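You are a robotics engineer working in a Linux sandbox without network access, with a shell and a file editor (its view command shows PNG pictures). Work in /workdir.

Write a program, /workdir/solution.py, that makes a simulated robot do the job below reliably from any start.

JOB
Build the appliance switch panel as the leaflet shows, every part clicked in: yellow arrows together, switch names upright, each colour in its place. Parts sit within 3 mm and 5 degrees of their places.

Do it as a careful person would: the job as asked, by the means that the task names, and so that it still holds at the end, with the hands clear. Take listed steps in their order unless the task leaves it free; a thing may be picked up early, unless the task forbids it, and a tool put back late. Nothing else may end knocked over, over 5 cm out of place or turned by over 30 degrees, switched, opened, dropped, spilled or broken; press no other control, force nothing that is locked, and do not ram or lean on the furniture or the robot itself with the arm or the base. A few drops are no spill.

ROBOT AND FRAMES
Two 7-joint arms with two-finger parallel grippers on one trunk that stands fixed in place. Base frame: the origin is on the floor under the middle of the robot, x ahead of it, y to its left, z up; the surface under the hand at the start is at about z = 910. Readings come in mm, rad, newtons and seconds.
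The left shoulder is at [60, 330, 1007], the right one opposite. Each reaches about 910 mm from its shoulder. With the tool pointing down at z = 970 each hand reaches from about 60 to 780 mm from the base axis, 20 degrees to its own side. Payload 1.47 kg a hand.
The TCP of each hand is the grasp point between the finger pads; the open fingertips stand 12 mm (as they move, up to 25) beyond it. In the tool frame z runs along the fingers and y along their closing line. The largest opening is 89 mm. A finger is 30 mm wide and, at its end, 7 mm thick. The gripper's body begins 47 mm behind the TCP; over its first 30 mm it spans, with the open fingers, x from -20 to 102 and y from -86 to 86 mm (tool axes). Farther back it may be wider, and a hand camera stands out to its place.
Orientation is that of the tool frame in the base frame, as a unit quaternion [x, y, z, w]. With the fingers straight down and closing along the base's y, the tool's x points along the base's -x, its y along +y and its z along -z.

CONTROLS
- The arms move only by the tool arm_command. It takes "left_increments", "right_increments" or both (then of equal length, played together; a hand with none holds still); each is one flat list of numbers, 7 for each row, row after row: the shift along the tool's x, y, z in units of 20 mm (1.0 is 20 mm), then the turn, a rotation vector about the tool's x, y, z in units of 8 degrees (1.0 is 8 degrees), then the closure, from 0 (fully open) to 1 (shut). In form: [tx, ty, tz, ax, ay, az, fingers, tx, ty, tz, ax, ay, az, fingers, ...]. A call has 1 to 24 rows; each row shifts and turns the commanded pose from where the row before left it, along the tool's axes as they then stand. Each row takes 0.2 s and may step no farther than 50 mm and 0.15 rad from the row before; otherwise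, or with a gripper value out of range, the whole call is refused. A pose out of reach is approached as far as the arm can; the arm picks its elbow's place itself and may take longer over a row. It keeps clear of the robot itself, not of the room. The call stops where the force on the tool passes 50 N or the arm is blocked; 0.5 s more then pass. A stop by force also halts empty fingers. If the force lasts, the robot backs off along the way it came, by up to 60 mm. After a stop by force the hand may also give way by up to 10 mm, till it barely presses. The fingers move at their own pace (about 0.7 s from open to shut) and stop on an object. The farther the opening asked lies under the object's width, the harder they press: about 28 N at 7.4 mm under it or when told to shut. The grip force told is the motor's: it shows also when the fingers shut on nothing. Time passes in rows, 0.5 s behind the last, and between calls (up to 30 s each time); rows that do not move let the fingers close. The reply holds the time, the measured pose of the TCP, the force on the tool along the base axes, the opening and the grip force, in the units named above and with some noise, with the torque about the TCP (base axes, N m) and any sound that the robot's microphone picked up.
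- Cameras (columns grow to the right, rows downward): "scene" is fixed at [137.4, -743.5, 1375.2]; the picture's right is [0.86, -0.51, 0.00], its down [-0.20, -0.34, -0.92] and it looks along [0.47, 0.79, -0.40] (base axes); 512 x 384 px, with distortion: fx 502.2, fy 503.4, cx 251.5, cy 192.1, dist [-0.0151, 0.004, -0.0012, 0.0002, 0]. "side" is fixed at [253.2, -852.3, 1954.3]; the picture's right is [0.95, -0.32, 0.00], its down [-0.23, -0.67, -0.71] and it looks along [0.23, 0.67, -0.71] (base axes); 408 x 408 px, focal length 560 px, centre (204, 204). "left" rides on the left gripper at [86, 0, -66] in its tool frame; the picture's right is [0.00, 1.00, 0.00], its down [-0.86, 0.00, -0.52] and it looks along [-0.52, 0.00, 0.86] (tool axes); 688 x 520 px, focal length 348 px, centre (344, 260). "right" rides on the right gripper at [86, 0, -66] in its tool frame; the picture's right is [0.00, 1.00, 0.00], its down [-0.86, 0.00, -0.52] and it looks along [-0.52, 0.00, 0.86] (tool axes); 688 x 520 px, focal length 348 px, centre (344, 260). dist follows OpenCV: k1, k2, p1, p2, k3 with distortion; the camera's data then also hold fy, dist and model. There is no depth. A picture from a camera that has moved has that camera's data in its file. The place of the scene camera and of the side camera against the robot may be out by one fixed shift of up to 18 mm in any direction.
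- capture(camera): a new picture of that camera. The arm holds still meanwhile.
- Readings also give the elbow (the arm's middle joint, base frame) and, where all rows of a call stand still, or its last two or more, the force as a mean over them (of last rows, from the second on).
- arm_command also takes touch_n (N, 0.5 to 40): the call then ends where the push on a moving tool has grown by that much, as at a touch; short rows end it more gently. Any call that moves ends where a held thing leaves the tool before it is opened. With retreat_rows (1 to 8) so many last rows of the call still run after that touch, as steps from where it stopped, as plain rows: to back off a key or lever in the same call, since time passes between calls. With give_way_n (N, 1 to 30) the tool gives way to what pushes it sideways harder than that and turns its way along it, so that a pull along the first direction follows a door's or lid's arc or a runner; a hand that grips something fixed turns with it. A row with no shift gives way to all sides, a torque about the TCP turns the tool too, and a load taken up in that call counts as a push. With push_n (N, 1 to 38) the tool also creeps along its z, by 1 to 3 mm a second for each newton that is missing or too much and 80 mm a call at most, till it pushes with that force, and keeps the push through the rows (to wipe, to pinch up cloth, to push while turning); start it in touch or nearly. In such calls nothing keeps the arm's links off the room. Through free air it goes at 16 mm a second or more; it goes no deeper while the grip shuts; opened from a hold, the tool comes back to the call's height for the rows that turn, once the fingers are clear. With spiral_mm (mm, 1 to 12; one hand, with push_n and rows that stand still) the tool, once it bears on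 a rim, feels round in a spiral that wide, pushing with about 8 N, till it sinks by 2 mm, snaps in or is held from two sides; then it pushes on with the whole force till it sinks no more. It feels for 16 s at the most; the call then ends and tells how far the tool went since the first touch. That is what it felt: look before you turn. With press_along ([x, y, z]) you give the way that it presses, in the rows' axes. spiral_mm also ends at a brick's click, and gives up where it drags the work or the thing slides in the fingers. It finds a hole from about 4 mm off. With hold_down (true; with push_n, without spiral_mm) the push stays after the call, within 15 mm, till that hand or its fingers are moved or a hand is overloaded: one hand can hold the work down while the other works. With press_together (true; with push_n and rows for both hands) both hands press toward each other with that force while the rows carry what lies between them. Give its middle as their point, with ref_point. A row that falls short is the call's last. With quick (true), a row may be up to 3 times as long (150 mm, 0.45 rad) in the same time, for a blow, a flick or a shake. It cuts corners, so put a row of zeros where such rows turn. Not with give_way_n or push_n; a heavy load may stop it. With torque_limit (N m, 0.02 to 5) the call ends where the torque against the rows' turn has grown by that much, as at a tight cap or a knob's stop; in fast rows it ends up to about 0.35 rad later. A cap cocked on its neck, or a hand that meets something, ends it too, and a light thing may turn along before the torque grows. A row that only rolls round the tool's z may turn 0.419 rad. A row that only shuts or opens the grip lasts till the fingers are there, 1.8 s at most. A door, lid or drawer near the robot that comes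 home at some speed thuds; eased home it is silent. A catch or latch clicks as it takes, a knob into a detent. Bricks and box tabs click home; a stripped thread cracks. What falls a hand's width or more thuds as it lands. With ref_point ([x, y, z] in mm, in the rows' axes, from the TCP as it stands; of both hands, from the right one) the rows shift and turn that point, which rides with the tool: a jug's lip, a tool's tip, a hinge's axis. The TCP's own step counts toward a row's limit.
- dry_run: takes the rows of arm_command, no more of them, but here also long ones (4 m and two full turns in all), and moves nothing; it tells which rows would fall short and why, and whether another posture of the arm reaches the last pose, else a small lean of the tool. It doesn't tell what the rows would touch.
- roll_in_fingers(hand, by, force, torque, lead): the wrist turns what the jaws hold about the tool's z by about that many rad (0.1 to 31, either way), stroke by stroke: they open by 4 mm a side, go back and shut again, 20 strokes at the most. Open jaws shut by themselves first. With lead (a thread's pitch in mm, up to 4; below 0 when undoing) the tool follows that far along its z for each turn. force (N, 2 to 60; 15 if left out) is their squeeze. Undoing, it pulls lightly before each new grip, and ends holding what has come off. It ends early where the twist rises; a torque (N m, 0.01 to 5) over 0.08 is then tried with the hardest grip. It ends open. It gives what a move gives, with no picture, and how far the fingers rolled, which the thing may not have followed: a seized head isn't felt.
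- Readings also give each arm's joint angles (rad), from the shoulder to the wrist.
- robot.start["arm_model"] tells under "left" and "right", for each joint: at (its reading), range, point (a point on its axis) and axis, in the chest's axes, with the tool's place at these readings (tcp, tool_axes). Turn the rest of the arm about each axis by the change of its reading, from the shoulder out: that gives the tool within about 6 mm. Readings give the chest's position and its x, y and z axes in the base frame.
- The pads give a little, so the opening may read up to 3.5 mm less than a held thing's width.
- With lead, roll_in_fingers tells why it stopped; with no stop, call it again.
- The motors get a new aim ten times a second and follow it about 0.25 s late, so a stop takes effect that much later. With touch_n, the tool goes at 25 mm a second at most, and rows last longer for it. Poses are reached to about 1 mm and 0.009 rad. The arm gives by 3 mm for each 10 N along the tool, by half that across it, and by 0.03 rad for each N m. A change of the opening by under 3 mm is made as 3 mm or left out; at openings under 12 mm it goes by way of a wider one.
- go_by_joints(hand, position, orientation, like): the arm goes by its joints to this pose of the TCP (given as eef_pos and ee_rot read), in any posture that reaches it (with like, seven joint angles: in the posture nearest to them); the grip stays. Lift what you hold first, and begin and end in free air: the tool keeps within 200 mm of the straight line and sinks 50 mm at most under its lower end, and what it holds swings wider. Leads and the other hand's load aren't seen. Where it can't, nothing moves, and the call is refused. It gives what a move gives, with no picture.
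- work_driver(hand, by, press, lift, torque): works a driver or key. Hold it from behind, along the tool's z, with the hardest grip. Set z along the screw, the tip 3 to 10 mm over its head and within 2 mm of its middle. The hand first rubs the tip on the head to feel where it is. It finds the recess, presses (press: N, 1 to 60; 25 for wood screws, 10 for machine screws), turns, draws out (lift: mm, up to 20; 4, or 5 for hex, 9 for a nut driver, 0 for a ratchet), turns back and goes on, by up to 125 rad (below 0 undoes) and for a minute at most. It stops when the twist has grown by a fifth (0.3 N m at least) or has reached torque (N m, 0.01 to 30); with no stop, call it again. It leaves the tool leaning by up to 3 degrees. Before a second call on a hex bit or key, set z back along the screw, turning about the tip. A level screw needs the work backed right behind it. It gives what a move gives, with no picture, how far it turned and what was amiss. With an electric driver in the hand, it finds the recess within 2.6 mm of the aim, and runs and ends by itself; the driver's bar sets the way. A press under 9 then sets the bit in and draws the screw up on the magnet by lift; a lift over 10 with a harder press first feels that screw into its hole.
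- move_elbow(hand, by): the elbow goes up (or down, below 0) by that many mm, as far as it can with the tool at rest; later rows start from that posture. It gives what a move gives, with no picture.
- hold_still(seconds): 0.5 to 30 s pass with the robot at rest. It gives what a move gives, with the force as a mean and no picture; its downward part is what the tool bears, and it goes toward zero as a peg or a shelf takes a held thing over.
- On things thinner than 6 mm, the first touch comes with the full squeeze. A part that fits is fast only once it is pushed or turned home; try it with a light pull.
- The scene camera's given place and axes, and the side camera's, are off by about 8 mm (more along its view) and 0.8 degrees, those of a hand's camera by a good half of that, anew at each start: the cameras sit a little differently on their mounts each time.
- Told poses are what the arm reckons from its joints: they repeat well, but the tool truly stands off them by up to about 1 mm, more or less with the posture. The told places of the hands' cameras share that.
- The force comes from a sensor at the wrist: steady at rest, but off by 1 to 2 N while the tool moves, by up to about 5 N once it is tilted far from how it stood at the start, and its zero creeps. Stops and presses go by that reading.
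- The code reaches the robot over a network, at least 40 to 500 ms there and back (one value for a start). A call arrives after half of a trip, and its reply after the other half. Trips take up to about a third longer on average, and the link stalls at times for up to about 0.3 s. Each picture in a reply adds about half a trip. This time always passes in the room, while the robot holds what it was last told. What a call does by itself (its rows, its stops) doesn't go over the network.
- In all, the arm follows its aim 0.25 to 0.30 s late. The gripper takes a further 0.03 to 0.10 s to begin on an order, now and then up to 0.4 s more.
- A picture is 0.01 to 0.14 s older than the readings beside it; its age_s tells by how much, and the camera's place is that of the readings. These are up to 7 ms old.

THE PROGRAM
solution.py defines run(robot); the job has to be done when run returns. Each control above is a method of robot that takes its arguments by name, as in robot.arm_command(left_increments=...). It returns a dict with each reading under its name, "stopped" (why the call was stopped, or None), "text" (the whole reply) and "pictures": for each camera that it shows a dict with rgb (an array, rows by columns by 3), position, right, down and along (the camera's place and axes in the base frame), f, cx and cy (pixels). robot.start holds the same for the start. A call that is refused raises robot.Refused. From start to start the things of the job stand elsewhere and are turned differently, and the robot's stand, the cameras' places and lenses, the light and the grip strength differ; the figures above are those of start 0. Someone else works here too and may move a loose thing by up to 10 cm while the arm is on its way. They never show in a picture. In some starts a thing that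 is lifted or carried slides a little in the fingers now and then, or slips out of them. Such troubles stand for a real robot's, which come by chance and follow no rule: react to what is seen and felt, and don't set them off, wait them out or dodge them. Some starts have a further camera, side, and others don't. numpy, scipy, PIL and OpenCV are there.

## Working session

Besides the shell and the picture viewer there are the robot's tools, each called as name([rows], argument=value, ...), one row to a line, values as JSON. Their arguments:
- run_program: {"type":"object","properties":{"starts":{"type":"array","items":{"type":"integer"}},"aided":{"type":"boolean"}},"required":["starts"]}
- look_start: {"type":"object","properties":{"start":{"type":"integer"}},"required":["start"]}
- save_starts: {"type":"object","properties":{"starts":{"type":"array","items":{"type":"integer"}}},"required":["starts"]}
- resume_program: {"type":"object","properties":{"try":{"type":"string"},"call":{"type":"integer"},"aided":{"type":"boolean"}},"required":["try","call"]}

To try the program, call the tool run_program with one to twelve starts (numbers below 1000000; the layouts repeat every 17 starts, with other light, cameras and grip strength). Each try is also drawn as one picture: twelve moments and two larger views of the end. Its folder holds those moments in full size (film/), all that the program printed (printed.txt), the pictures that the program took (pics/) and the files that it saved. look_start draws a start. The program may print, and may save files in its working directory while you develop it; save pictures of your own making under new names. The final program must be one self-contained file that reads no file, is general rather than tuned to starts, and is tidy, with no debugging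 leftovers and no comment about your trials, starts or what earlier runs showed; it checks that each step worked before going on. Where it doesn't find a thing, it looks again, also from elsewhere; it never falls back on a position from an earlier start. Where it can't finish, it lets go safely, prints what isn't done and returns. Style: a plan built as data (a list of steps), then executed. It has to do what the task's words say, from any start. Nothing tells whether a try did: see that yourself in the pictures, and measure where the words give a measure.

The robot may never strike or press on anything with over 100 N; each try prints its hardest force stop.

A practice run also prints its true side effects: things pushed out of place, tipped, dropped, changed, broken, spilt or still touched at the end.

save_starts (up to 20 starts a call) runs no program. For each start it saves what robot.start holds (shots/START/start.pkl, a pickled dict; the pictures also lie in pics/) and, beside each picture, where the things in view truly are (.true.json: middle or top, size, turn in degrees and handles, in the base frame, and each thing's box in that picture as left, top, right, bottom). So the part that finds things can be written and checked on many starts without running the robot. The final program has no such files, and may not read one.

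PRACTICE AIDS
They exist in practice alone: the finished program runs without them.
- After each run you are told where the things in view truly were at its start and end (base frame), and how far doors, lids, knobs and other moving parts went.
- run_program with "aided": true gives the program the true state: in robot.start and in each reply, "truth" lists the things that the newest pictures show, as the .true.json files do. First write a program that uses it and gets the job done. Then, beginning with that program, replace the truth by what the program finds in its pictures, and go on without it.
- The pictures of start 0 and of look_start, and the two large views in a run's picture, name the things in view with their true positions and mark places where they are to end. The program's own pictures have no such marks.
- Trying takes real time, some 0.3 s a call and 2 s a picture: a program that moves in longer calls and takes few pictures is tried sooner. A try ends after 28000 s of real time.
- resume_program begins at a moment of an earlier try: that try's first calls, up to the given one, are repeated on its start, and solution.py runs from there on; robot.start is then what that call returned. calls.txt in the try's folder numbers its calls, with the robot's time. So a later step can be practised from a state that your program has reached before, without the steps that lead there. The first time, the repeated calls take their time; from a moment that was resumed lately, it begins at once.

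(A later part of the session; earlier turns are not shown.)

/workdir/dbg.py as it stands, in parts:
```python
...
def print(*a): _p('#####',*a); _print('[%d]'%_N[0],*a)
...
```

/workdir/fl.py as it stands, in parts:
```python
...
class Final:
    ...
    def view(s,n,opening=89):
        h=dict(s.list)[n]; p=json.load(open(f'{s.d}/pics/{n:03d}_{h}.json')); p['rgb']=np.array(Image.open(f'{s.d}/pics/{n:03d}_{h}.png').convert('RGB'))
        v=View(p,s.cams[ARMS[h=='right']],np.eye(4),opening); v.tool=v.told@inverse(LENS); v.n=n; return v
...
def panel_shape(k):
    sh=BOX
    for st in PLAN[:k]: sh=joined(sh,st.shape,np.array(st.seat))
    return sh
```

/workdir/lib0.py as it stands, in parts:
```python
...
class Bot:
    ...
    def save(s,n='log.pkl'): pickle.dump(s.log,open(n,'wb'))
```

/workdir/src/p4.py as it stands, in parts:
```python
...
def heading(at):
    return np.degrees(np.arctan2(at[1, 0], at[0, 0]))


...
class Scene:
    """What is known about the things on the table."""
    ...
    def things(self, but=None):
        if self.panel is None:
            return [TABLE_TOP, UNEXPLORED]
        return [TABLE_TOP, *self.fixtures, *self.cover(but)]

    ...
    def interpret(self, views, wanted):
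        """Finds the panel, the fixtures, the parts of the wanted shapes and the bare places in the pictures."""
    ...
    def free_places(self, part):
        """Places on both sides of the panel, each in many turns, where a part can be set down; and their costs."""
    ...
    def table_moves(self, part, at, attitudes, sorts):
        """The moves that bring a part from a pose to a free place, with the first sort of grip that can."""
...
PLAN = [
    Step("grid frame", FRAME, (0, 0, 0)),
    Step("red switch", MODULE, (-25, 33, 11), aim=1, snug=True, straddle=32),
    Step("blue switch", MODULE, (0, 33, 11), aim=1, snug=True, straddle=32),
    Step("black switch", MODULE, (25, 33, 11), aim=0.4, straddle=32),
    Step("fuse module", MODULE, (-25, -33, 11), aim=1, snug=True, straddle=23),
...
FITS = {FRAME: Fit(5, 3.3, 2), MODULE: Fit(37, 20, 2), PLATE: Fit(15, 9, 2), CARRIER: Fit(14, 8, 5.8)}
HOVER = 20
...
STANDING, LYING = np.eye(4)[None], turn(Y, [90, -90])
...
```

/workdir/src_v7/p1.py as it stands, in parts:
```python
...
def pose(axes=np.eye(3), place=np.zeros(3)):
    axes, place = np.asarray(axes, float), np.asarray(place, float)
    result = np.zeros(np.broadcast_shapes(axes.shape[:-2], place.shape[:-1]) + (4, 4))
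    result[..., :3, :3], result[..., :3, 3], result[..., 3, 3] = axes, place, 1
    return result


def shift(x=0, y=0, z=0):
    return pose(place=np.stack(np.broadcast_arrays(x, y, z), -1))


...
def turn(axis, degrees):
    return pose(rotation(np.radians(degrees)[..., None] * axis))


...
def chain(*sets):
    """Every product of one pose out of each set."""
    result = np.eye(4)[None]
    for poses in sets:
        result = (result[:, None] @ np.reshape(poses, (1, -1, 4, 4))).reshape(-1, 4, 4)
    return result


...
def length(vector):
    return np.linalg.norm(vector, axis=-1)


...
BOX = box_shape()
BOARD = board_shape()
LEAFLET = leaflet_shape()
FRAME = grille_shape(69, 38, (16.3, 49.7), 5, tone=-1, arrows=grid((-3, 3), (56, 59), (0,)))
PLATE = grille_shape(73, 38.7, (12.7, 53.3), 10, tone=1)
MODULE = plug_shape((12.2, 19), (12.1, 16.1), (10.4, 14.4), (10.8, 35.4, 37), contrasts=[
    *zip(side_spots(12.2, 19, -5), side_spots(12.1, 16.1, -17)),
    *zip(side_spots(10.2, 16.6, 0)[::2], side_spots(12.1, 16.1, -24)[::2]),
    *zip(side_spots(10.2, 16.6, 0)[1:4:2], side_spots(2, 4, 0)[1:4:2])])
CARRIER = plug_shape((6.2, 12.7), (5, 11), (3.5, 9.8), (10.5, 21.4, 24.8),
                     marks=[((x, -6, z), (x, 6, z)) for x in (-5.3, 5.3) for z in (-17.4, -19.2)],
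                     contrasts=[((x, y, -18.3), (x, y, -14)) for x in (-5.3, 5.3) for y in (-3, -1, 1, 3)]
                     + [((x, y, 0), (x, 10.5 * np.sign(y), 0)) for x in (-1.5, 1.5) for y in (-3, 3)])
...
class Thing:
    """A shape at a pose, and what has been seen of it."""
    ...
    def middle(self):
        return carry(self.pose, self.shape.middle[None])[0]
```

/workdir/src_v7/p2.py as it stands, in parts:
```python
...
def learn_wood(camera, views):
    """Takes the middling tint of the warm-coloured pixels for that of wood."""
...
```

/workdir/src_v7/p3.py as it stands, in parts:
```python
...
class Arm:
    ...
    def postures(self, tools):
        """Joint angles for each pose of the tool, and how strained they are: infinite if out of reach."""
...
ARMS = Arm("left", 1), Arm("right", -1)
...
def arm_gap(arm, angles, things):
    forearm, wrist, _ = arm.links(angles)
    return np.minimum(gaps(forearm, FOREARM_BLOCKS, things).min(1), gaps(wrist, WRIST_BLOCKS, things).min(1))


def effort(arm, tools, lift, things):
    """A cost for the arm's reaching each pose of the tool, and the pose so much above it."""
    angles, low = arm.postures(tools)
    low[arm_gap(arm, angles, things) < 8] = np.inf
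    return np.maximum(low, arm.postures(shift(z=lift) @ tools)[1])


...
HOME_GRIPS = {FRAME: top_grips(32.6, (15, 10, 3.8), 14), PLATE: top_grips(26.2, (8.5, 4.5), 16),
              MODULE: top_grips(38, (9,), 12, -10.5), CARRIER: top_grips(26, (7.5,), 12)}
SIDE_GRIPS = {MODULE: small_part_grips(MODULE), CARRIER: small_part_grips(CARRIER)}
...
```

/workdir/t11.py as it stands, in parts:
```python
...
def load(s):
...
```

```bash
cd /workdir; md5sum solution.py; ls runs/035_start110/pics | grep png | sort -n | sed -n 26,110p | tr '\n' ' '; echo; ls runs/035_start112/pics | grep png | sort -n | sed -n 26,330p | tr '\n' ' '
```

```text
6c20feab148ef23b28f8734d9bb1c664  solution.py
080_left.png 085_left.png 088_left.png 091_left.png 094_left.png 098_left.png 100_left.png 105_left.png 116_left.png 138_right.png 141_right.png 144_right.png 157_right.png 163_right.png 168_right.png 175_left.png 177_left.png 181_left.png 192_left.png 197_left.png 204_left.png 214_right.png 226_right.png 231_right.png 237_right.png 244_right.png 250_right.png 255_right.png 260_right.png 266_right.png 276_right.png 281_right.png 286_right.png 292_right.png 301_right.png 306_right.png 310_right.png 315_right.png 321_right.png 326_right.png 332_right.png 337_right.png 348_right.png 353_right.png 357_right.png 363_right.png 370_right.png 375_right.png 379_right.png 384_right.png 392_right.png 397_right.png 401_right.png 408_right.png 414_right.png 419_right.png 424_right.png 428_right.png 430_right.png 433_right.png 437_right.png 440_right.png 444_right.png 448_right.png 450_right.png 452_right.png 455_right.png 457_right.png 460_right.png 464_right.png 466_right.png 475_left.png 477_left.png 480_left.png 484_left.png 487_left.png 491_left.png 494_left.png 496_left.png 498_left.png 502_left.png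 504_left.png 507_left.png 511_left.png 515_left.png 
078_left.png 083_left.png 086_left.png 089_left.png 091_left.png 094_left.png 097_left.png 102_left.png 116_left.png 134_left.png 140_left.png 147_left.png 159_left.png 161_left.png 164_left.png 169_left.png 172_left.png 176_left.png 180_left.png 182_left.png 184_left.png 187_left.png 189_left.png 193_left.png 197_left.png 199_left.png 204_right.png 206_right.png 209_right.png 213_right.png 217_right.png 221_right.png 224_right.png 226_right.png 228_right.png 232_right.png 234_right.png 237_right.png 242_right.png 244_right.png 250_right.png 254_right.png 260_right.png 265_left.png 273_right.png 285_right.png 291_right.png 296_right.png 301_right.png 306_right.png 311_left.png 315_left.png 320_left.png 331_left.png 336_left.png 339_left.png 341_left.png 344_left.png 348_left.png 351_left.png 353_left.png 357_left.png 359_left.png 361_left.png 364_left.png 366_left.png 369_left.png 373_left.png 375_left.png 380_right.png 382_right.png 385_right.png 389_right.png 392_right.png 397_right.png 400_right.png 402_right.png 404_right.png 407_right.png 409_right.png 412_right.png 416_right.png 418_right.png 424_right.png 428_right.png 432_right.png 436_right.png 442_left.png 446_left.png 450_left.png 464_left.png 469_left.png 473_left.png 484_left.png 490_left.png 494_left.png 507_left.png 513_left.png 517_left.png 527_left.png 529_left.png 532_left.png 535_left.png 539_left.png 542_left.png 545_left.png 547_left.png 549_left.png 552_left.png 554_left.png 557_left.png 561_left.png 563_left.png 568_right.png 571_right.png 574_right.png 577_right.png 580_right.png 583_right.png 586_right.png 588_right.png 590_right.png 593_right.png 595_right.png 598_right.png 602_right.png 605_right.png 610_right.png 614_right.png 619_right.png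 624_right.png 629_left.png 635_left.png 639_left.png 653_left.png 659_left.png 662_left.png 672_left.png 676_left.png 680_left.png 695_left.png 699_left.png 703_left.png 716_left.png 722_left.png 727_left.png 738_left.png 742_left.png 746_left.png 759_left.png 765_left.png 771_left.png 783_left.png 787_left.png 791_left.png 803_left.png 806_left.png 809_left.png 820_left.png 824_left.png 828_left.png 840_left.png 844_left.png 848_left.png 859_left.png 864_left.png 866_left.png 869_left.png 873_left.png 876_left.png 880_left.png 884_left.png 886_left.png 888_left.png 891_left.png 894_left.png 897_left.png 901_left.png 903_left.png 907_right.png 909_right.png 912_right.png 915_right.png 918_right.png 921_right.png 924_right.png 926_right.png 928_right.png 931_right.png 933_right.png 936_right.png 941_right.png 943_right.png 948_right.png 952_right.png 957_right.png 961_right.png 967_left.png 973_left.png 979_left.png 991_left.png 995_left.png 1001_left.png 1011_left.png 1018_left.png 1022_left.png 1033_left.png 1037_left.png 1041_left.png 1053_left.png 1055_left.png 1058_left.png 1062_left.png 1065_left.png 1067_left.png 1071_left.png 1073_left.png 1075_left.png 1078_left.png 1081_left.png 1084_left.png 1088_left.png 1090_left.png 1094_right.png 1096_right.png 1099_right.png 1103_right.png 1106_right.png 1110_right.png 1113_right.png 1115_right.png 1117_right.png 1120_right.png 1122_right.png 1125_right.png 1129_right.png 1131_right.png 1139_left.png 1143_left.png 1146_left.png 1153_left.png 1158_left.png 1162_left.png 1167_left.png 1176_left.png 1181_left.png 1186_left.png 1189_left.png 1200_left.png 1202_left.png 1205_left.png 1208_left.png 1211_left.png 1214_left.png 1217_left.png 1219_left.png 1221_left.png 1224_left.png 1226_left.png 1229_left.png 1233_left.png 1235_left.png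 1240_right.png 1242_right.png 1245_right.png 1248_right.png 1251_right.png 1254_right.png 1257_right.png 1259_right.png 1261_right.png 1264_right.png 1267_right.png 1270_right.png 1274_right.png 1276_right.png 1278_right.png 1281_right.png 1285_right.png 1287_right.png 1290_right.png 1293_right.png 1298_right.png 1303_right.png 1307_right.png 1312_right.png 1316_right.png 1318_right.png 1324_right.png 1329_right.png 1334_left.png 1337_left.png 1341_left.png 1343_left.png 1346_left.png 1350_left.png 1353_left.png 1357_left.png 1360_left.png 1362_left.png 1364_left.png 1367_left.png 1369_left.png 1372_left.png 1376_left.png 
```

View /workdir/runs/035_start110/film.png

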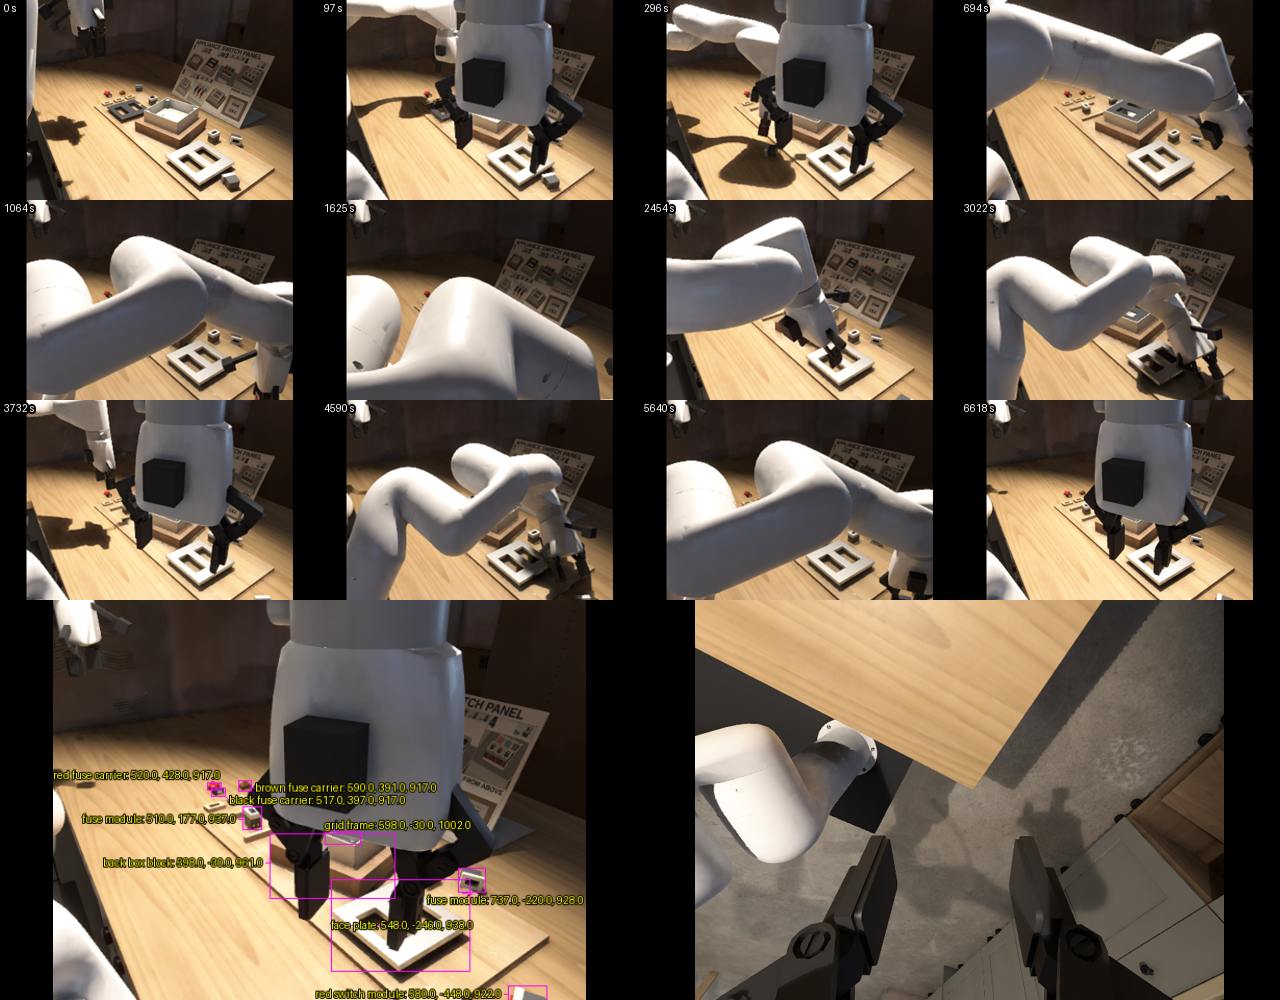

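```bash
cd /workdir && cat > mm.py <<'EOF'
import sys,glob,os
from PIL import Image,ImageDraw
d,a,b=sys.argv[1],int(sys.argv[2]),int(sys.argv[3])
L=sorted([(int(os.path.basename(f).split('_')[0]),f) for f in glob.glob(f'runs/{d}/pics/*.png')]); L=[x for x in L if a<=x[0]<=b][:24]
c=4 if len(L)<=16 else 6; w=1600//c; h=w*520//688
W=Image.new('RGB',(c*w,h*((len(L)+c-1)//c)))
for i,(n,f) in enumerate(L):
    im=Image.open(f).convert('RGB').crop((94,100,594,478) if len(sys.argv)>4 else (0,0,688,520)).resize((w,h),Image.LANCZOS); ImageDraw.Draw(im).text((4,4),os.path.basename(f),fill=(0,255,0)); W.paste(im,((i%c)*w,(i//c)*h))
W.save('/tmp/a.png')
EOF
python3 mm.py 035_start110 175 310 crop
```

```text
(no output)
```

View /tmp/a.png

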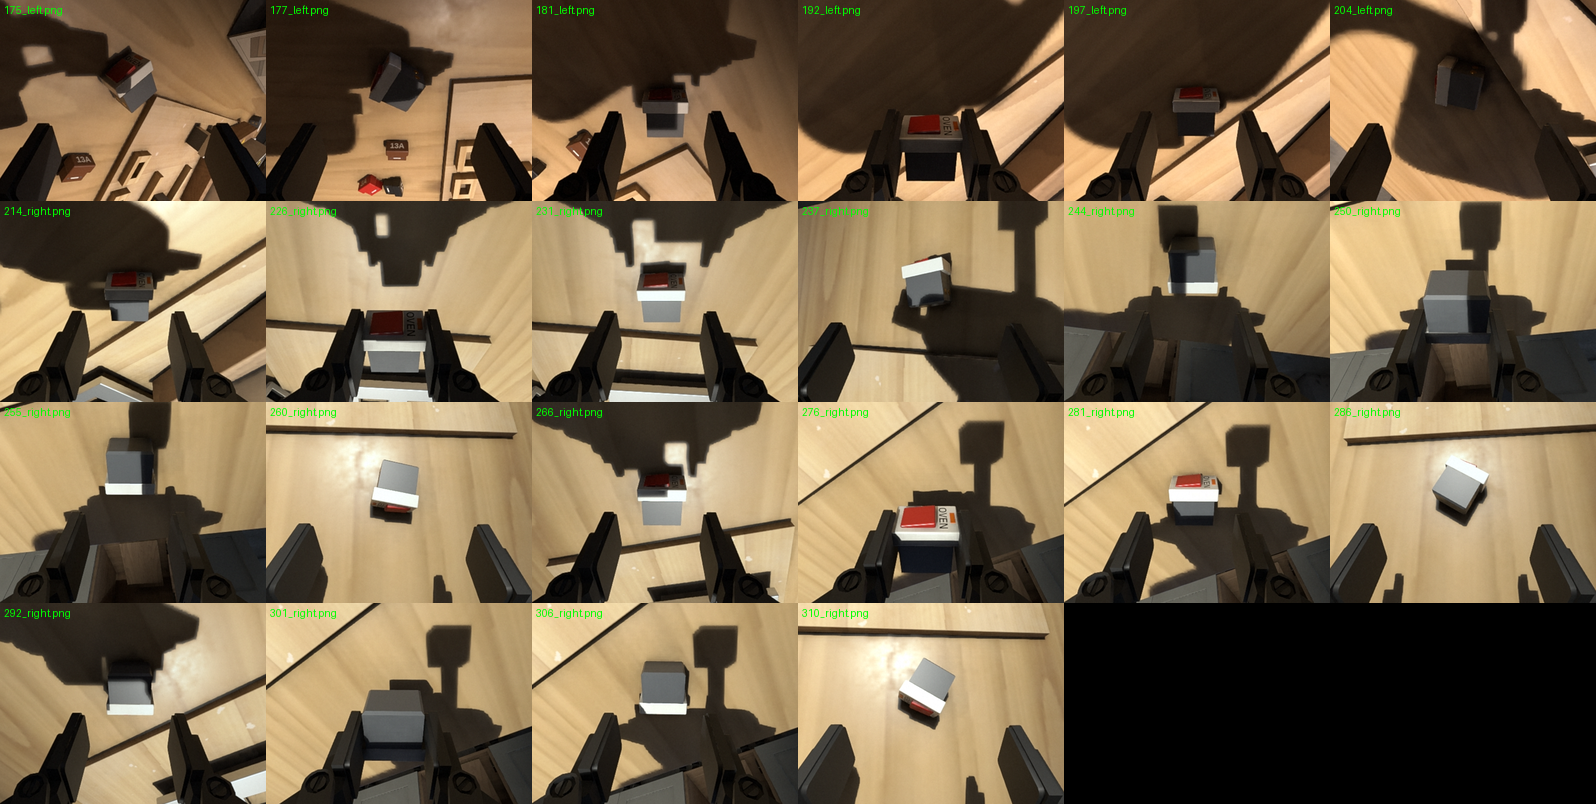

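```bash
cd /workdir && export OMP_NUM_THREADS=1 OPENBLAS_NUM_THREADS=1 && cat > t36.py <<'EOF'
from fl import *
d=sys.argv[1]
R=Final(d); V=[R.view(n) for n,h in R.list[:24]]
for c in R.cams.values(): learn_wood(c,[v for v in V if v.camera is c])
class G: cameras=R.cams
S=Scene(G,list(PLAN)); S.interpret(V,[x.shape for x in PLAN])
print('panel',S.panel.pose[:3,3],heading(S.panel.pose),len(S.spots))
for p in S.loose: print(p.name,p.middle,p.pose[:3,2],p.sure)
SH=[FRAME,PLATE,MODULE,CARRIER,BOX,BOARD,LEAFLET]
pickle.dump(([(SH.index(t.shape),t.pose,t.name) for t in [S.panel]+S.fixtures+S.loose],S.spots,[(c.mount,c.wood_tint,c.wood_light) for c in R.cams.values()]),open(f'/tmp/scene_{d}.pkl','wb'))
EOF
python3 t36.py 035_start110; python3 t36.py 035_start112; cat t11.py | tail -32
```

```text
panel [ 598.1  -29.4 1003.3] -70.1257145257949 325
grid frame [520.3 177.9 935.1] [ 0. -0.  1.] False
face plate [ 548.2 -246.6  937.5] [0. 0. 1.] False
fuse module [ 737.8 -220.3  927.5] [-0.7 -0.7  0.2] False
 [ 565.6 -355.6  931.3] [0.3 1.  0. ] False
 [686.9 390.2 922.3] [ 0.5  0.9 -0. ] False
fuse module [ 674.1 -178.   937.2] [-0.  0.  1.] False
black switch [649.8 187.2 937.3] [0. 0. 1.] False
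blue switch [653.6 127.2 937.5] [ 0. -0.  1.] False
red fuse carrier [519.  427.3 916.7] [ 0.7  0.7 -0.1] False
brown fuse carrier [589.8 391.4 916.6] [ 1.  -0.   0.2] False
black fuse carrier [517.  397.4 916.2] [ 0.2 -1.   0.2] False
panel [ 515.7   14.3 1003.9] 0.3360991081262257 323
grid frame [551.7 201.1 935.3] [0. 0. 1.] False
face plate [ 503.6 -221.3  938.1] [-0.  0.  1.] False
 [584.8 422.4 922.7] [-1.  -0.3  0. ] False
blue switch [717.4 157.1 931.2] [-1.  -0.3 -0. ] False
 [685.1 103.2 931.4] [-0.2 -1.  -0. ] False
 [687.2  16.6 931.8] [ 0.5 -0.8  0. ] False
fuse module [ 683.5 -178.5  933. ] [-0.7 -0.7 -0. ] False
 [ 595.6 -357.3  931.5] [-1.  -0.3  0. ] False
red fuse carrier [648.1 425.5 916.6] [ 0.2 -1.   0.1] False
brown fuse carrier [637.8 357.5 916.7] [-0.1 -1.  -0. ] False
black fuse carrier [624.  286.  925.7] [ 0.2 -1.  -0. ] False
    sc.panel,sc.fixtures,sc.loose=th[0],th[1:3],th[3:]; sc.spots=level_spots(th[1])
    return b,sc,rig
def sim(s):
    t0=time.time(); b,sc,rig=load(s); out=[]
    def insp(p):
        while len(p.views)<2: sc.look_at(p,p.middle,165 if p.shape in SIDE_GRIPS else 230)
        p.sure=True; p.name=p.name or [s.name for s in b.undone if s.shape is p.shape and sum(q.name==s.name for q in sc.loose)<sum(t.name==s.name for t in b.undone)][0]
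    sc.inspect=insp
    for i in range(2): sc.look_at(sc.panel,sc.panel.pose[:3,3],210)
    for step in PLAN:
        o=step.name[:3]+step.name.split()[1][0]+':'
        for k in range(6):
          try:
            part=b.likeliest(step)
            while len(part.views)<2: insp(part); part=b.likeliest(step)
            p,m,h=b.next_move(part,step)
            tl=lambda T:'%.0f'%(np.degrees(np.arccos(min(1,-T[2,2])))*np.sign(T[2,0]+1e-6))
            sort=[g is m.grips for g in SIDE_GRIPS.get(p.shape,[])]
            o+=' %s%s%s%s(%s>%s c%.1f)'%('' if p is part else 'NEIGH',m.arm.name[0],'H' if h else 'U' if m.target[2,2]>.9 else 'L',sort.index(True) or '' if any(sort) else 'ROUGH' if not h else '',tl(p.pose@m.grip),tl(m.target@m.grip),m.cost)+('' if h else '@%d,%d'%tuple(m.target[:2,3])) if not h or m.cost>1.3 else ''
            rig.use(m.arm,sc.things()); rig.fingers(m.grips.opening); rig.travel(shift(z=45)@p.pose@m.grip,sc.things())
            rig.fingers(m.grips.width); rig.load=Thing(p.shape,inverse(m.grip))
            rig.travel(shift(z=FITS[p.shape].clear+HOVER if h else 45)@m.target@m.grip,sc.things(p)); rig.load=None
            if h:
                b.undone.remove(step); sc.loose.remove(p); sc.panel.shape=joined(sc.panel.shape,p.shape,np.array(step.seat)); break
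            p.pose=m.target if m.grips.square else shift(*m.target[:2,3],carry(m.target,p.shape.corners)[:,2].min())@resting(p.shape,(turn(Z,heading(m.target@m.grip))@turn(Y,90))[None])[0]; p.views=[rig.look()]
          except Setback as e:
            o+=' !!!'+str(e); rig.load=None; put(rig,rig.arm.rest)
            if k>1: break
        out.append(o)
    print(s,'t%.0f'%(time.time()-t0),rig.robot.n,' | '.join(out),flush=True)
if __name__=='__main__':
    for s in map(int,sys.argv[1:]): sim(s)
```

```bash
cd /workdir && export OMP_NUM_THREADS=1 OPENBLAS_NUM_THREADS=1 && cat > t37.py <<'EOF'
from fl import *
d=sys.argv[1]; SH=[FRAME,PLATE,MODULE,CARRIER,BOX,BOARD,LEAFLET]
th,spots,cams=pickle.load(open(f'/tmp/scene_{d}.pkl','rb')); th=[Thing(SH[i],p,n) for i,p,n in th]
sc=Scene(None,list(PLAN[1:])); sc.panel,sc.fixtures,sc.loose,sc.spots=th[0],th[1:3],[t for t in th[3:] if t.shape is not FRAME],spots
sc.panel.shape=panel_shape(1)
for step in PLAN[1:]:
    seat=sc.seat(step); g=HOME_GRIPS[step.shape]; o=[]
    for arm in ARMS:
        tools=chain(seat,turn(Z,step.yaws),g.poses); c=effort(arm,tools,FITS[step.shape].clear+HOVER,sc.things())+np.tile(g.costs,len(step.yaws))
        o.append('%s %d/%d min %.1f'%(arm.name,np.isfinite(c).sum(),len(c),c.min()))
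    print(step.name,seat[:3,3],o)
step=PLAN[1]; seat=sc.seat(step); g=HOME_GRIPS[MODULE]
for arm in ARMS:
    tools=seat@g.poses
    print(arm.name,arm.postures(tools)[1],'\n  ',arm.postures(shift(z=57)@tools)[1],'\n  ',arm_gap(arm,arm.postures(tools)[0],sc.things()))
EOF
python3 t37.py 035_start110; timeout 300 python3 t11.py 8
```

```text
red switch [ 620.6    5.4 1014.3] ['left 8/18 min 1.2', 'right 0/18 min inf']
blue switch [ 629.1  -18.1 1014.4] ['left 6/18 min 1.4', 'right 0/18 min inf']
black switch [ 637.6  -41.6 1014.4] ['left 4/18 min 1.7', 'right 0/18 min inf']
fuse module [ 558.5  -17.1 1014.3] ['left 20/36 min 0.4', 'right 36/36 min 0.0']
fuse module [ 567.   -40.6 1014.3] ['left 18/36 min 0.6', 'right 36/36 min 0.0']
fuse module [ 575.5  -64.1 1014.4] ['left 16/36 min 0.9', 'right 36/36 min 0.0']
face plate [ 598.1  -29.4 1013.3] ['left 32/72 min 0.9', 'right 72/72 min 0.5']
brown fuse carrier [ 558.5  -17.  1025.3] ['left 20/36 min 0.4', 'right 36/36 min 0.0']
black fuse carrier [ 567.   -40.6 1025.3] ['left 20/36 min 0.5', 'right 36/36 min 0.0']
red fuse carrier [ 575.5  -64.1 1025.4] ['left 16/36 min 0.9', 'right 36/36 min 0.0']
left [0.  0.  0.  0.  0.  0.  0.2 0.2 1.8 1.8 inf inf inf inf inf inf inf inf] 
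   [0.  0.  0.  0.  0.4 0.4 2.5 2.5 inf inf inf inf inf inf inf inf inf inf] 
   [30. 30. 30. 30. 30. 30. 30. 30. 30. 30. 30. 30. 30. 30. 30. 30. 30. 30.]
right [inf inf inf inf inf inf inf inf 2.  2.  1.4 1.4 1.  1.  0.6 0.6 0.4 0.4] 
   [inf inf inf inf inf inf inf inf inf inf inf inf inf inf inf inf inf inf] 
   [30. 30. 30. 30. 30. 30. 30. 30. 30. 30. 30. 30. 30. 30. 30. 30. 30. 30.]
8 t27 222 grif: | reds: lL(15>15 c1.2)@507,195 lU(52>-38 c1.3)@510,177 | blus: lH(18>18 c1.4) | blas: lH(-24>-24 c1.7) | fusm: | fusm: rU(-30>60 c2.6)@581,-449 | fusm: rU(43>-38 c1.3)@581,-449 | facp: | brof: lU(-14>68 c3.2)@597,-237 | blaf: lU(-13>68 c3.2)@597,-237 | redf: lU(-40>52 c4.2)@597,-237
```

```bash
cd /workdir && python3 mm.py 035_start112 605 783 crop
```

```text
(no output)
```

View /tmp/a.png

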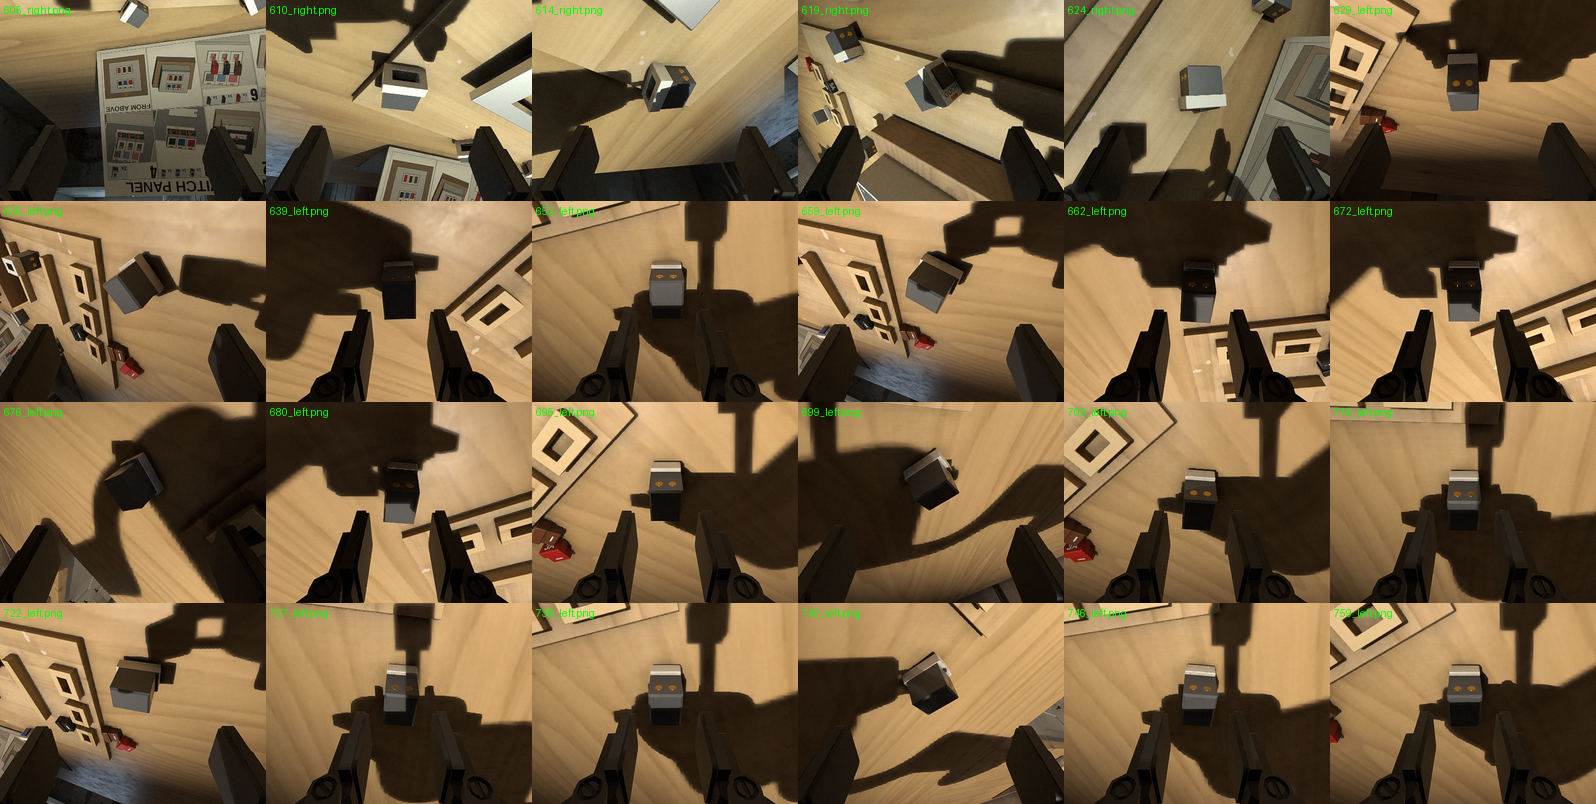

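```bash
cd /workdir && export OMP_NUM_THREADS=1 OPENBLAS_NUM_THREADS=1 && python3 t37.py 035_start112; timeout 300 python3 t11.py 10
```

```text
red switch [ 490.5   47.1 1014.8] ['left 18/18 min 0.0', 'right 14/18 min 0.0']
blue switch [ 515.5   47.3 1014.8] ['left 16/18 min 0.0', 'right 12/18 min 0.2']
black switch [ 540.5   47.4 1014.8] ['left 14/18 min 0.0', 'right 10/18 min 0.5']
fuse module [ 490.9  -18.9 1014.9] ['left 30/36 min 0.0', 'right 32/36 min 0.0']
fuse module [ 515.9  -18.7 1015. ] ['left 26/36 min 0.0', 'right 30/36 min 0.0']
fuse module [ 540.9  -18.6 1015. ] ['left 24/36 min 0.0', 'right 26/36 min 0.0']
face plate [ 515.7   14.3 1013.9] ['left 64/72 min 0.0', 'right 56/72 min 0.0']
brown fuse carrier [ 490.9  -18.8 1025.9] ['left 32/36 min 0.0', 'right 36/36 min 0.0']
black fuse carrier [ 515.9  -18.7 1026. ] ['left 28/36 min 0.0', 'right 32/36 min 0.0']
red fuse carrier [ 540.9  -18.5 1026. ] ['left 24/36 min 0.0', 'right 28/36 min 0.0']
left [0. 0. 0. 0. 0. 0. 0. 0. 0. 0. 0. 0. 0. 0. 0. 0. 0. 0.] 
   [0.  0.  0.  0.  0.  0.  0.  0.  0.  0.  0.  0.  0.  0.  0.3 0.3 1.4 1.4] 
   [30. 30. 30. 30. 30. 30. 30. 30. 30. 30. 30. 30. 30. 30. 30. 30. 30. 30.]
right [0.  0.  0.  0.  0.  0.  0.  0.  0.  0.  0.  0.  0.1 0.1 1.5 1.5 inf inf] 
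   [0.  0.  0.  0.  0.  0.  0.  0.  0.  0.  0.4 0.4 2.5 2.5 inf inf inf inf] 
   [30. 30. 30. 30. 30. 30. 30. 30. 30. 30. 30. 30. 30. 30. 30. 30. 30. 30.]
10 t36 306 grif: | reds: lU(-38>52 c1.6)@511,206 | blus: lU(-23>68 c3.9)@506,418 | blas: lL(30>30 c1.2)@515,224 lU(52>-38 c1.2)@511,206 | fusm: rU(52>-38 c1.6)@511,206 | fusm: rU(53>-38 c1.5)@511,206 | fusm: rU(-38>52 c2.0)@499,-426 | facp: | brof: lL(-2>8 c3.4)@508,430 lU(60>-30 c3.2)@511,206 | blaf: lL(39>38 c3.9)@487,-329 rU(60>-30 c3.1)@493,-214 | redf: lU(52>-30 c3.0)@493,-214
```

```bash
cd /workdir && export OMP_NUM_THREADS=1 OPENBLAS_NUM_THREADS=1 && cat > t38.py <<'EOF'
from fl import *
d,a=sys.argv[1],int(sys.argv[2]); SH=[FRAME,PLATE,MODULE,CARRIER,BOX,BOARD,LEAFLET]
th,spots,cams=pickle.load(open(f'/tmp/scene_{d}.pkl','rb')); th=[Thing(SH[i],p,n) for i,p,n in th]
R=Final(d)
for c,x in zip(R.cams.values(),cams): c.mount,c.wood_tint,c.wood_light=x
class G: cameras=R.cams
sc=Scene(G,list(PLAN[1:])); sc.panel,sc.fixtures,sc.loose,sc.spots=th[0],th[1:3],[t for t in th[3:] if t.shape is not FRAME],spots
sc.panel.shape=panel_shape(1)
V=[R.view(n) for n in [n for n,h in R.list if n>=a][:28]]
sc.interpret(V,[x.shape for x in PLAN[1:]])
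for p in sc.loose: print(p.name,p.middle,p.pose[:3,2],p.pose[:3,1])
pickle.dump(([(SH.index(t.shape),t.pose,t.name) for t in [sc.panel]+sc.fixtures+sc.loose],sc.spots,cams),open(f'/tmp/scene_{d}_{a}.pkl','wb'))
EOF
python3 t38.py 035_start112 527; python3 t38.py 035_start110 428; cat > t39.py <<'EOF'
from fl import *
SH=[FRAME,PLATE,MODULE,CARRIER,BOX,BOARD,LEAFLET]
th,spots,cams=pickle.load(open(f'/tmp/scene_{sys.argv[1]}.pkl','rb')); th=[Thing(SH[i],p,n) for i,p,n in th]
sc=Scene(None,list(PLAN[1:])); sc.panel,sc.fixtures,sc.loose,sc.spots=th[0],th[1:3],th[3:],spots; sc.panel.shape=panel_shape(1)
part=min([p for p in sc.loose if p.shape is MODULE],key=lambda p:length(p.middle[:2]-[float(x) for x in sys.argv[2:4]]))
print('part',part.middle); pl,c=sc.free_places(part); print(pl[::18,:3,3],c[::18]); print(len(sc.spots))
sorts=SIDE_GRIPS[MODULE]
for name,att in(('stand',STANDING),('lying',LYING)):
    for i,g in enumerate(sorts):
        t0=time.time(); f=sc.table_moves(part,part.pose,att,[g]); print(name,i,len(f),'%.1fs'%(time.time()-t0),sorted({(m.arm.name,int(m.target[0,3]/30)*30,int(m.target[1,3]/30)*30) for m in f}),f[0].cost if f else '')
EOF
python3 t39.py 035_start112_527 520 450;  python3 t39.py 035_start110_428 580 -448
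```

```text
face plate [ 503.7 -221.2  938.2] [-0.  0.  1.] [-1.   0.1 -0. ]
blue switch [717.3 157.2 931.6] [-1.  -0.3 -0. ] [-0.3  1.  -0. ]
 [507.4 418.1 930.9] [-0.1 -0.  -1. ] [ 0.8  0.5 -0.1]
 [ 595.6 -357.5  931.3] [-1.  -0.3 -0. ] [ 0.3 -1.  -0. ]
fuse module [ 683.5 -178.5  933.2] [-0.7 -0.7 -0. ] [ 0.7 -0.7  0. ]
 [687.1  16.4 931.6] [ 0.5 -0.8  0. ] [0.8 0.5 0. ]
fuse module [511.3 204.3 937.2] [-0. -0.  1.] [-0. -1. -0.]
red fuse carrier [655.9 379.  916.5] [-0.5 -0.8  0.1] [ 0.8 -0.5 -0. ]
brown fuse carrier [634.5 358.2 917.4] [-0.  -1.   0.2] [ 1. -0.  0.]
black fuse carrier [624.  285.8 925.8] [ 0.2 -1.  -0. ] [1.  0.2 0.1]
face plate [ 548.1 -246.7  937.5] [0. 0. 1.] [-1.  -0.1  0. ]
fuse module [ 738.  -220.5  927.6] [-0.7 -0.7  0.2] [ 0.7 -0.7 -0.2]
 [ 582.3 -450.4  922.3] [-0.5 -0.9 -0. ] [ 0.9 -0.5 -0. ]
fuse module [ 674.3 -178.1  937.5] [-0.  0.  1.] [-1.  -0.1 -0. ]
fuse module [508.7 177.3 937.6] [ 0.1 -0.   1. ] [ 0. -1. -0.]
blue switch [654.1 127.  937.4] [-0.  0.  1.] [1.  0.1 0. ]
black switch [650.2 187.  937. ] [-0. -0.  1.] [1.  0.1 0. ]
red fuse carrier [519.  428.8 915.2] [ 0.7  0.7 -0. ] [-0.7  0.7  0. ]
black fuse carrier [517.1 397.3 916.3] [ 0.2 -1.   0.2] [ 1.   0.2 -0.1]
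brown fuse carrier [589.9 391.6 917.5] [ 1.  -0.   0.1] [ 0.   1.  -0.1]Traceback (most recent call last):
  File "/workdir/t38.py", line 12, in <module>
    pickle.dump(([(SH.index(t.shape),t.pose,t.name) for t in [sc.panel]+sc.fixtures+sc.loose],sc.spots,cams),open(f'/tmp/scene_{d}_{a}.pkl','wb'))
                   ~~~~~~~~^^^^^^^^^
ValueError: <rl.Shape object at 0x7f08705a1350> is not in list
Traceback (most recent call last):
  File "/workdir/t38.py", line 12, in <module>
    pickle.dump(([(SH.index(t.shape),t.pose,t.name) for t in [sc.panel]+sc.fixtures+sc.loose],sc.spots,cams),open(f'/tmp/scene_{d}_{a}.pkl','wb'))
                   ~~~~~~~~^^^^^^^^^
ValueError: <rl.Shape object at 0x7f46b4905350> is not in list
Traceback (most recent call last):
  File "/workdir/t39.py", line 3, in <module>
    th,spots,cams=pickle.load(open(f'/tmp/scene_{sys.argv[1]}.pkl','rb')); th=[Thing(SH[i],p,n) for i,p,n in th]
                              ~~~~^^^^^^^^^^^^^^^^^^^^^^^^^^^^^^^^^^^^^^
FileNotFoundError: [Errno 2] No such file or directory: '/tmp/scene_035_start112_527.pkl'
Traceback (most recent call last):
  File "/workdir/t39.py", line 3, in <module>
    th,spots,cams=pickle.load(open(f'/tmp/scene_{sys.argv[1]}.pkl','rb')); th=[Thing(SH[i],p,n) for i,p,n in th]
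                              ~~~~^^^^^^^^^^^^^^^^^^^^^^^^^^^^^^^^^^^^^^
FileNotFoundError: [Errno 2] No such file or directory: '/tmp/scene_035_start110_428.pkl'
```

```bash
cd /workdir && export OMP_NUM_THREADS=1 OPENBLAS_NUM_THREADS=1 && sed -i 's/^pickle.dump/sc.panel.shape=BOX; pickle.dump/' t38.py && python3 t38.py 035_start112 527 >/dev/null; python3 t38.py 035_start110 428 >/dev/null; python3 t39.py 035_start112_527 520 450;  python3 t39.py 035_start110_428 580 -448; python3 -c "
from PIL import Image
ims=[Image.open(f'runs/035_start112/pics/{n}_left.png').convert('RGB').crop((194,150,494,400)).resize((600,500),Image.LANCZOS).point(lambda v:255*(v/255)**0.6) for n in (629,635,699,722)]
W=Image.new('RGB',(1200,1000))
for i,im in enumerate(ims): W.paste(im,((i%2)*600,(i//2)*500))
W.save('/tmp/a.png')
"
```

```text
part [507.4 418.1 930.9]
[[ 505.6  417.3  909.9]
 [ 601.3  195.2  918.9]
 [ 602.8  476.7  909.9]
 [ 497.1 -462.3  909.9]
 [ 616.3 -475.7  909.9]
 [ 639.8 -267.1  918.9]] [0.7 0.7 0.9 0.8 1.  1.3]
322
stand 0 0 0.0s [] 
stand 1 0 0.0s [] 
stand 2 0 0.0s [] 
stand 3 0 0.0s [] 
stand 4 0 0.0s [] 
lying 0 51 0.1s [('left', 480, 390), ('left', 480, 420), ('left', 510, 390), ('left', 510, 420), ('left', 570, 150), ('left', 570, 180), ('left', 570, 210), ('left', 570, 450), ('left', 570, 480), ('left', 600, 150), ('left', 600, 180), ('left', 600, 450), ('left', 600, 480)] 3.592702712598827
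lying 1 51 0.1s [('left', 480, 390), ('left', 480, 420), ('left', 510, 390), ('left', 510, 420), ('left', 570, 150), ('left', 570, 180), ('left', 570, 210), ('left', 570, 450), ('left', 570, 480), ('left', 600, 150), ('left', 600, 180), ('left', 600, 450), ('left', 600, 480)] 3.6546992647756578
lying 2 51 0.1s [('left', 480, 390), ('left', 480, 420), ('left', 510, 390), ('left', 510, 420), ('left', 570, 150), ('left', 570, 180), ('left', 570, 210), ('left', 570, 450), ('left', 570, 480), ('left', 600, 150), ('left', 600, 180), ('left', 600, 450), ('left', 600, 480)] 3.5566716898107673
lying 3 0 0.0s [] 
lying 4 0 0.0s [] 
part [ 582.3 -450.4  922.3]
[[ 652.9  291.7  918.8]
 [ 570.1  181.   918.8]
 [ 705.9  400.5  909.8]
 [ 581.8 -449.6  909.8]
 [ 496.6 -525.4  909.8]
 [ 406.7  -75.4  909.8]] [1.1 1.1 1.3 0.7 0.9 1.1]
327
stand 0 203 0.1s [('right', 390, -60), ('right', 480, -510), ('right', 570, -420), ('right', 570, 180), ('right', 630, 270)] 1.5042233969713479
stand 1 205 0.1s [('right', 390, -60), ('right', 480, -510), ('right', 570, -420), ('right', 570, 180), ('right', 630, 270)] 1.4977134225149338
stand 2 202 0.1s [('right', 390, -60), ('right', 480, -510), ('right', 570, -420), ('right', 570, 180), ('right', 630, 270)] 1.4926566674990114
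stand 3 0 0.0s [] 
stand 4 0 0.0s [] 
lying 0 365 0.2s [('right', 360, -60), ('right', 390, -90), ('right', 390, -60), ('right', 390, -30), ('right', 420, -60), ('right', 450, -510), ('right', 480, -540), ('right', 480, -510), ('right', 480, -480), ('right', 510, -510), ('right', 540, -450), ('right', 540, -420), ('right', 570, -450), ('right', 570, -420), ('right', 570, 180), ('right', 600, -420)] 1.3492935840598699
lying 1 378 0.2s [('right', 360, -60), ('right', 390, -90), ('right', 390, -60), ('right', 390, -30), ('right', 420, -60), ('right', 450, -510), ('right', 480, -540), ('right', 480, -510), ('right', 480, -480), ('right', 510, -510), ('right', 540, -450), ('right', 540, -420), ('right', 570, -450), ('right', 570, -420), ('right', 570, 180), ('right', 600, -420)] 1.3439812794916837
lying 2 390 0.2s [('right', 360, -60), ('right', 390, -90), ('right', 390, -60), ('right', 390, -30), ('right', 420, -60), ('right', 450, -510), ('right', 480, -540), ('right', 480, -510), ('right', 480, -480), ('right', 510, -510), ('right', 540, -450), ('right', 540, -420), ('right', 570, -450), ('right', 570, -420), ('right', 570, 180), ('right', 600, -420)] 1.3431459976195377
lying 3 392 0.2s [('right', 360, -60), ('right', 390, -90), ('right', 390, -60), ('right', 390, -30), ('right', 420, -60), ('right', 450, -510), ('right', 480, -540), ('right', 480, -510), ('right', 480, -480), ('right', 510, -510), ('right', 540, -450), ('right', 540, -420), ('right', 540, 150), ('right', 540, 180), ('right', 570, -450), ('right', 570, -420), ('right', 570, 150), ('right', 570, 180), ('right', 600, -420)] 1.0523616536442997
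lying 4 0 0.0s [] 
```

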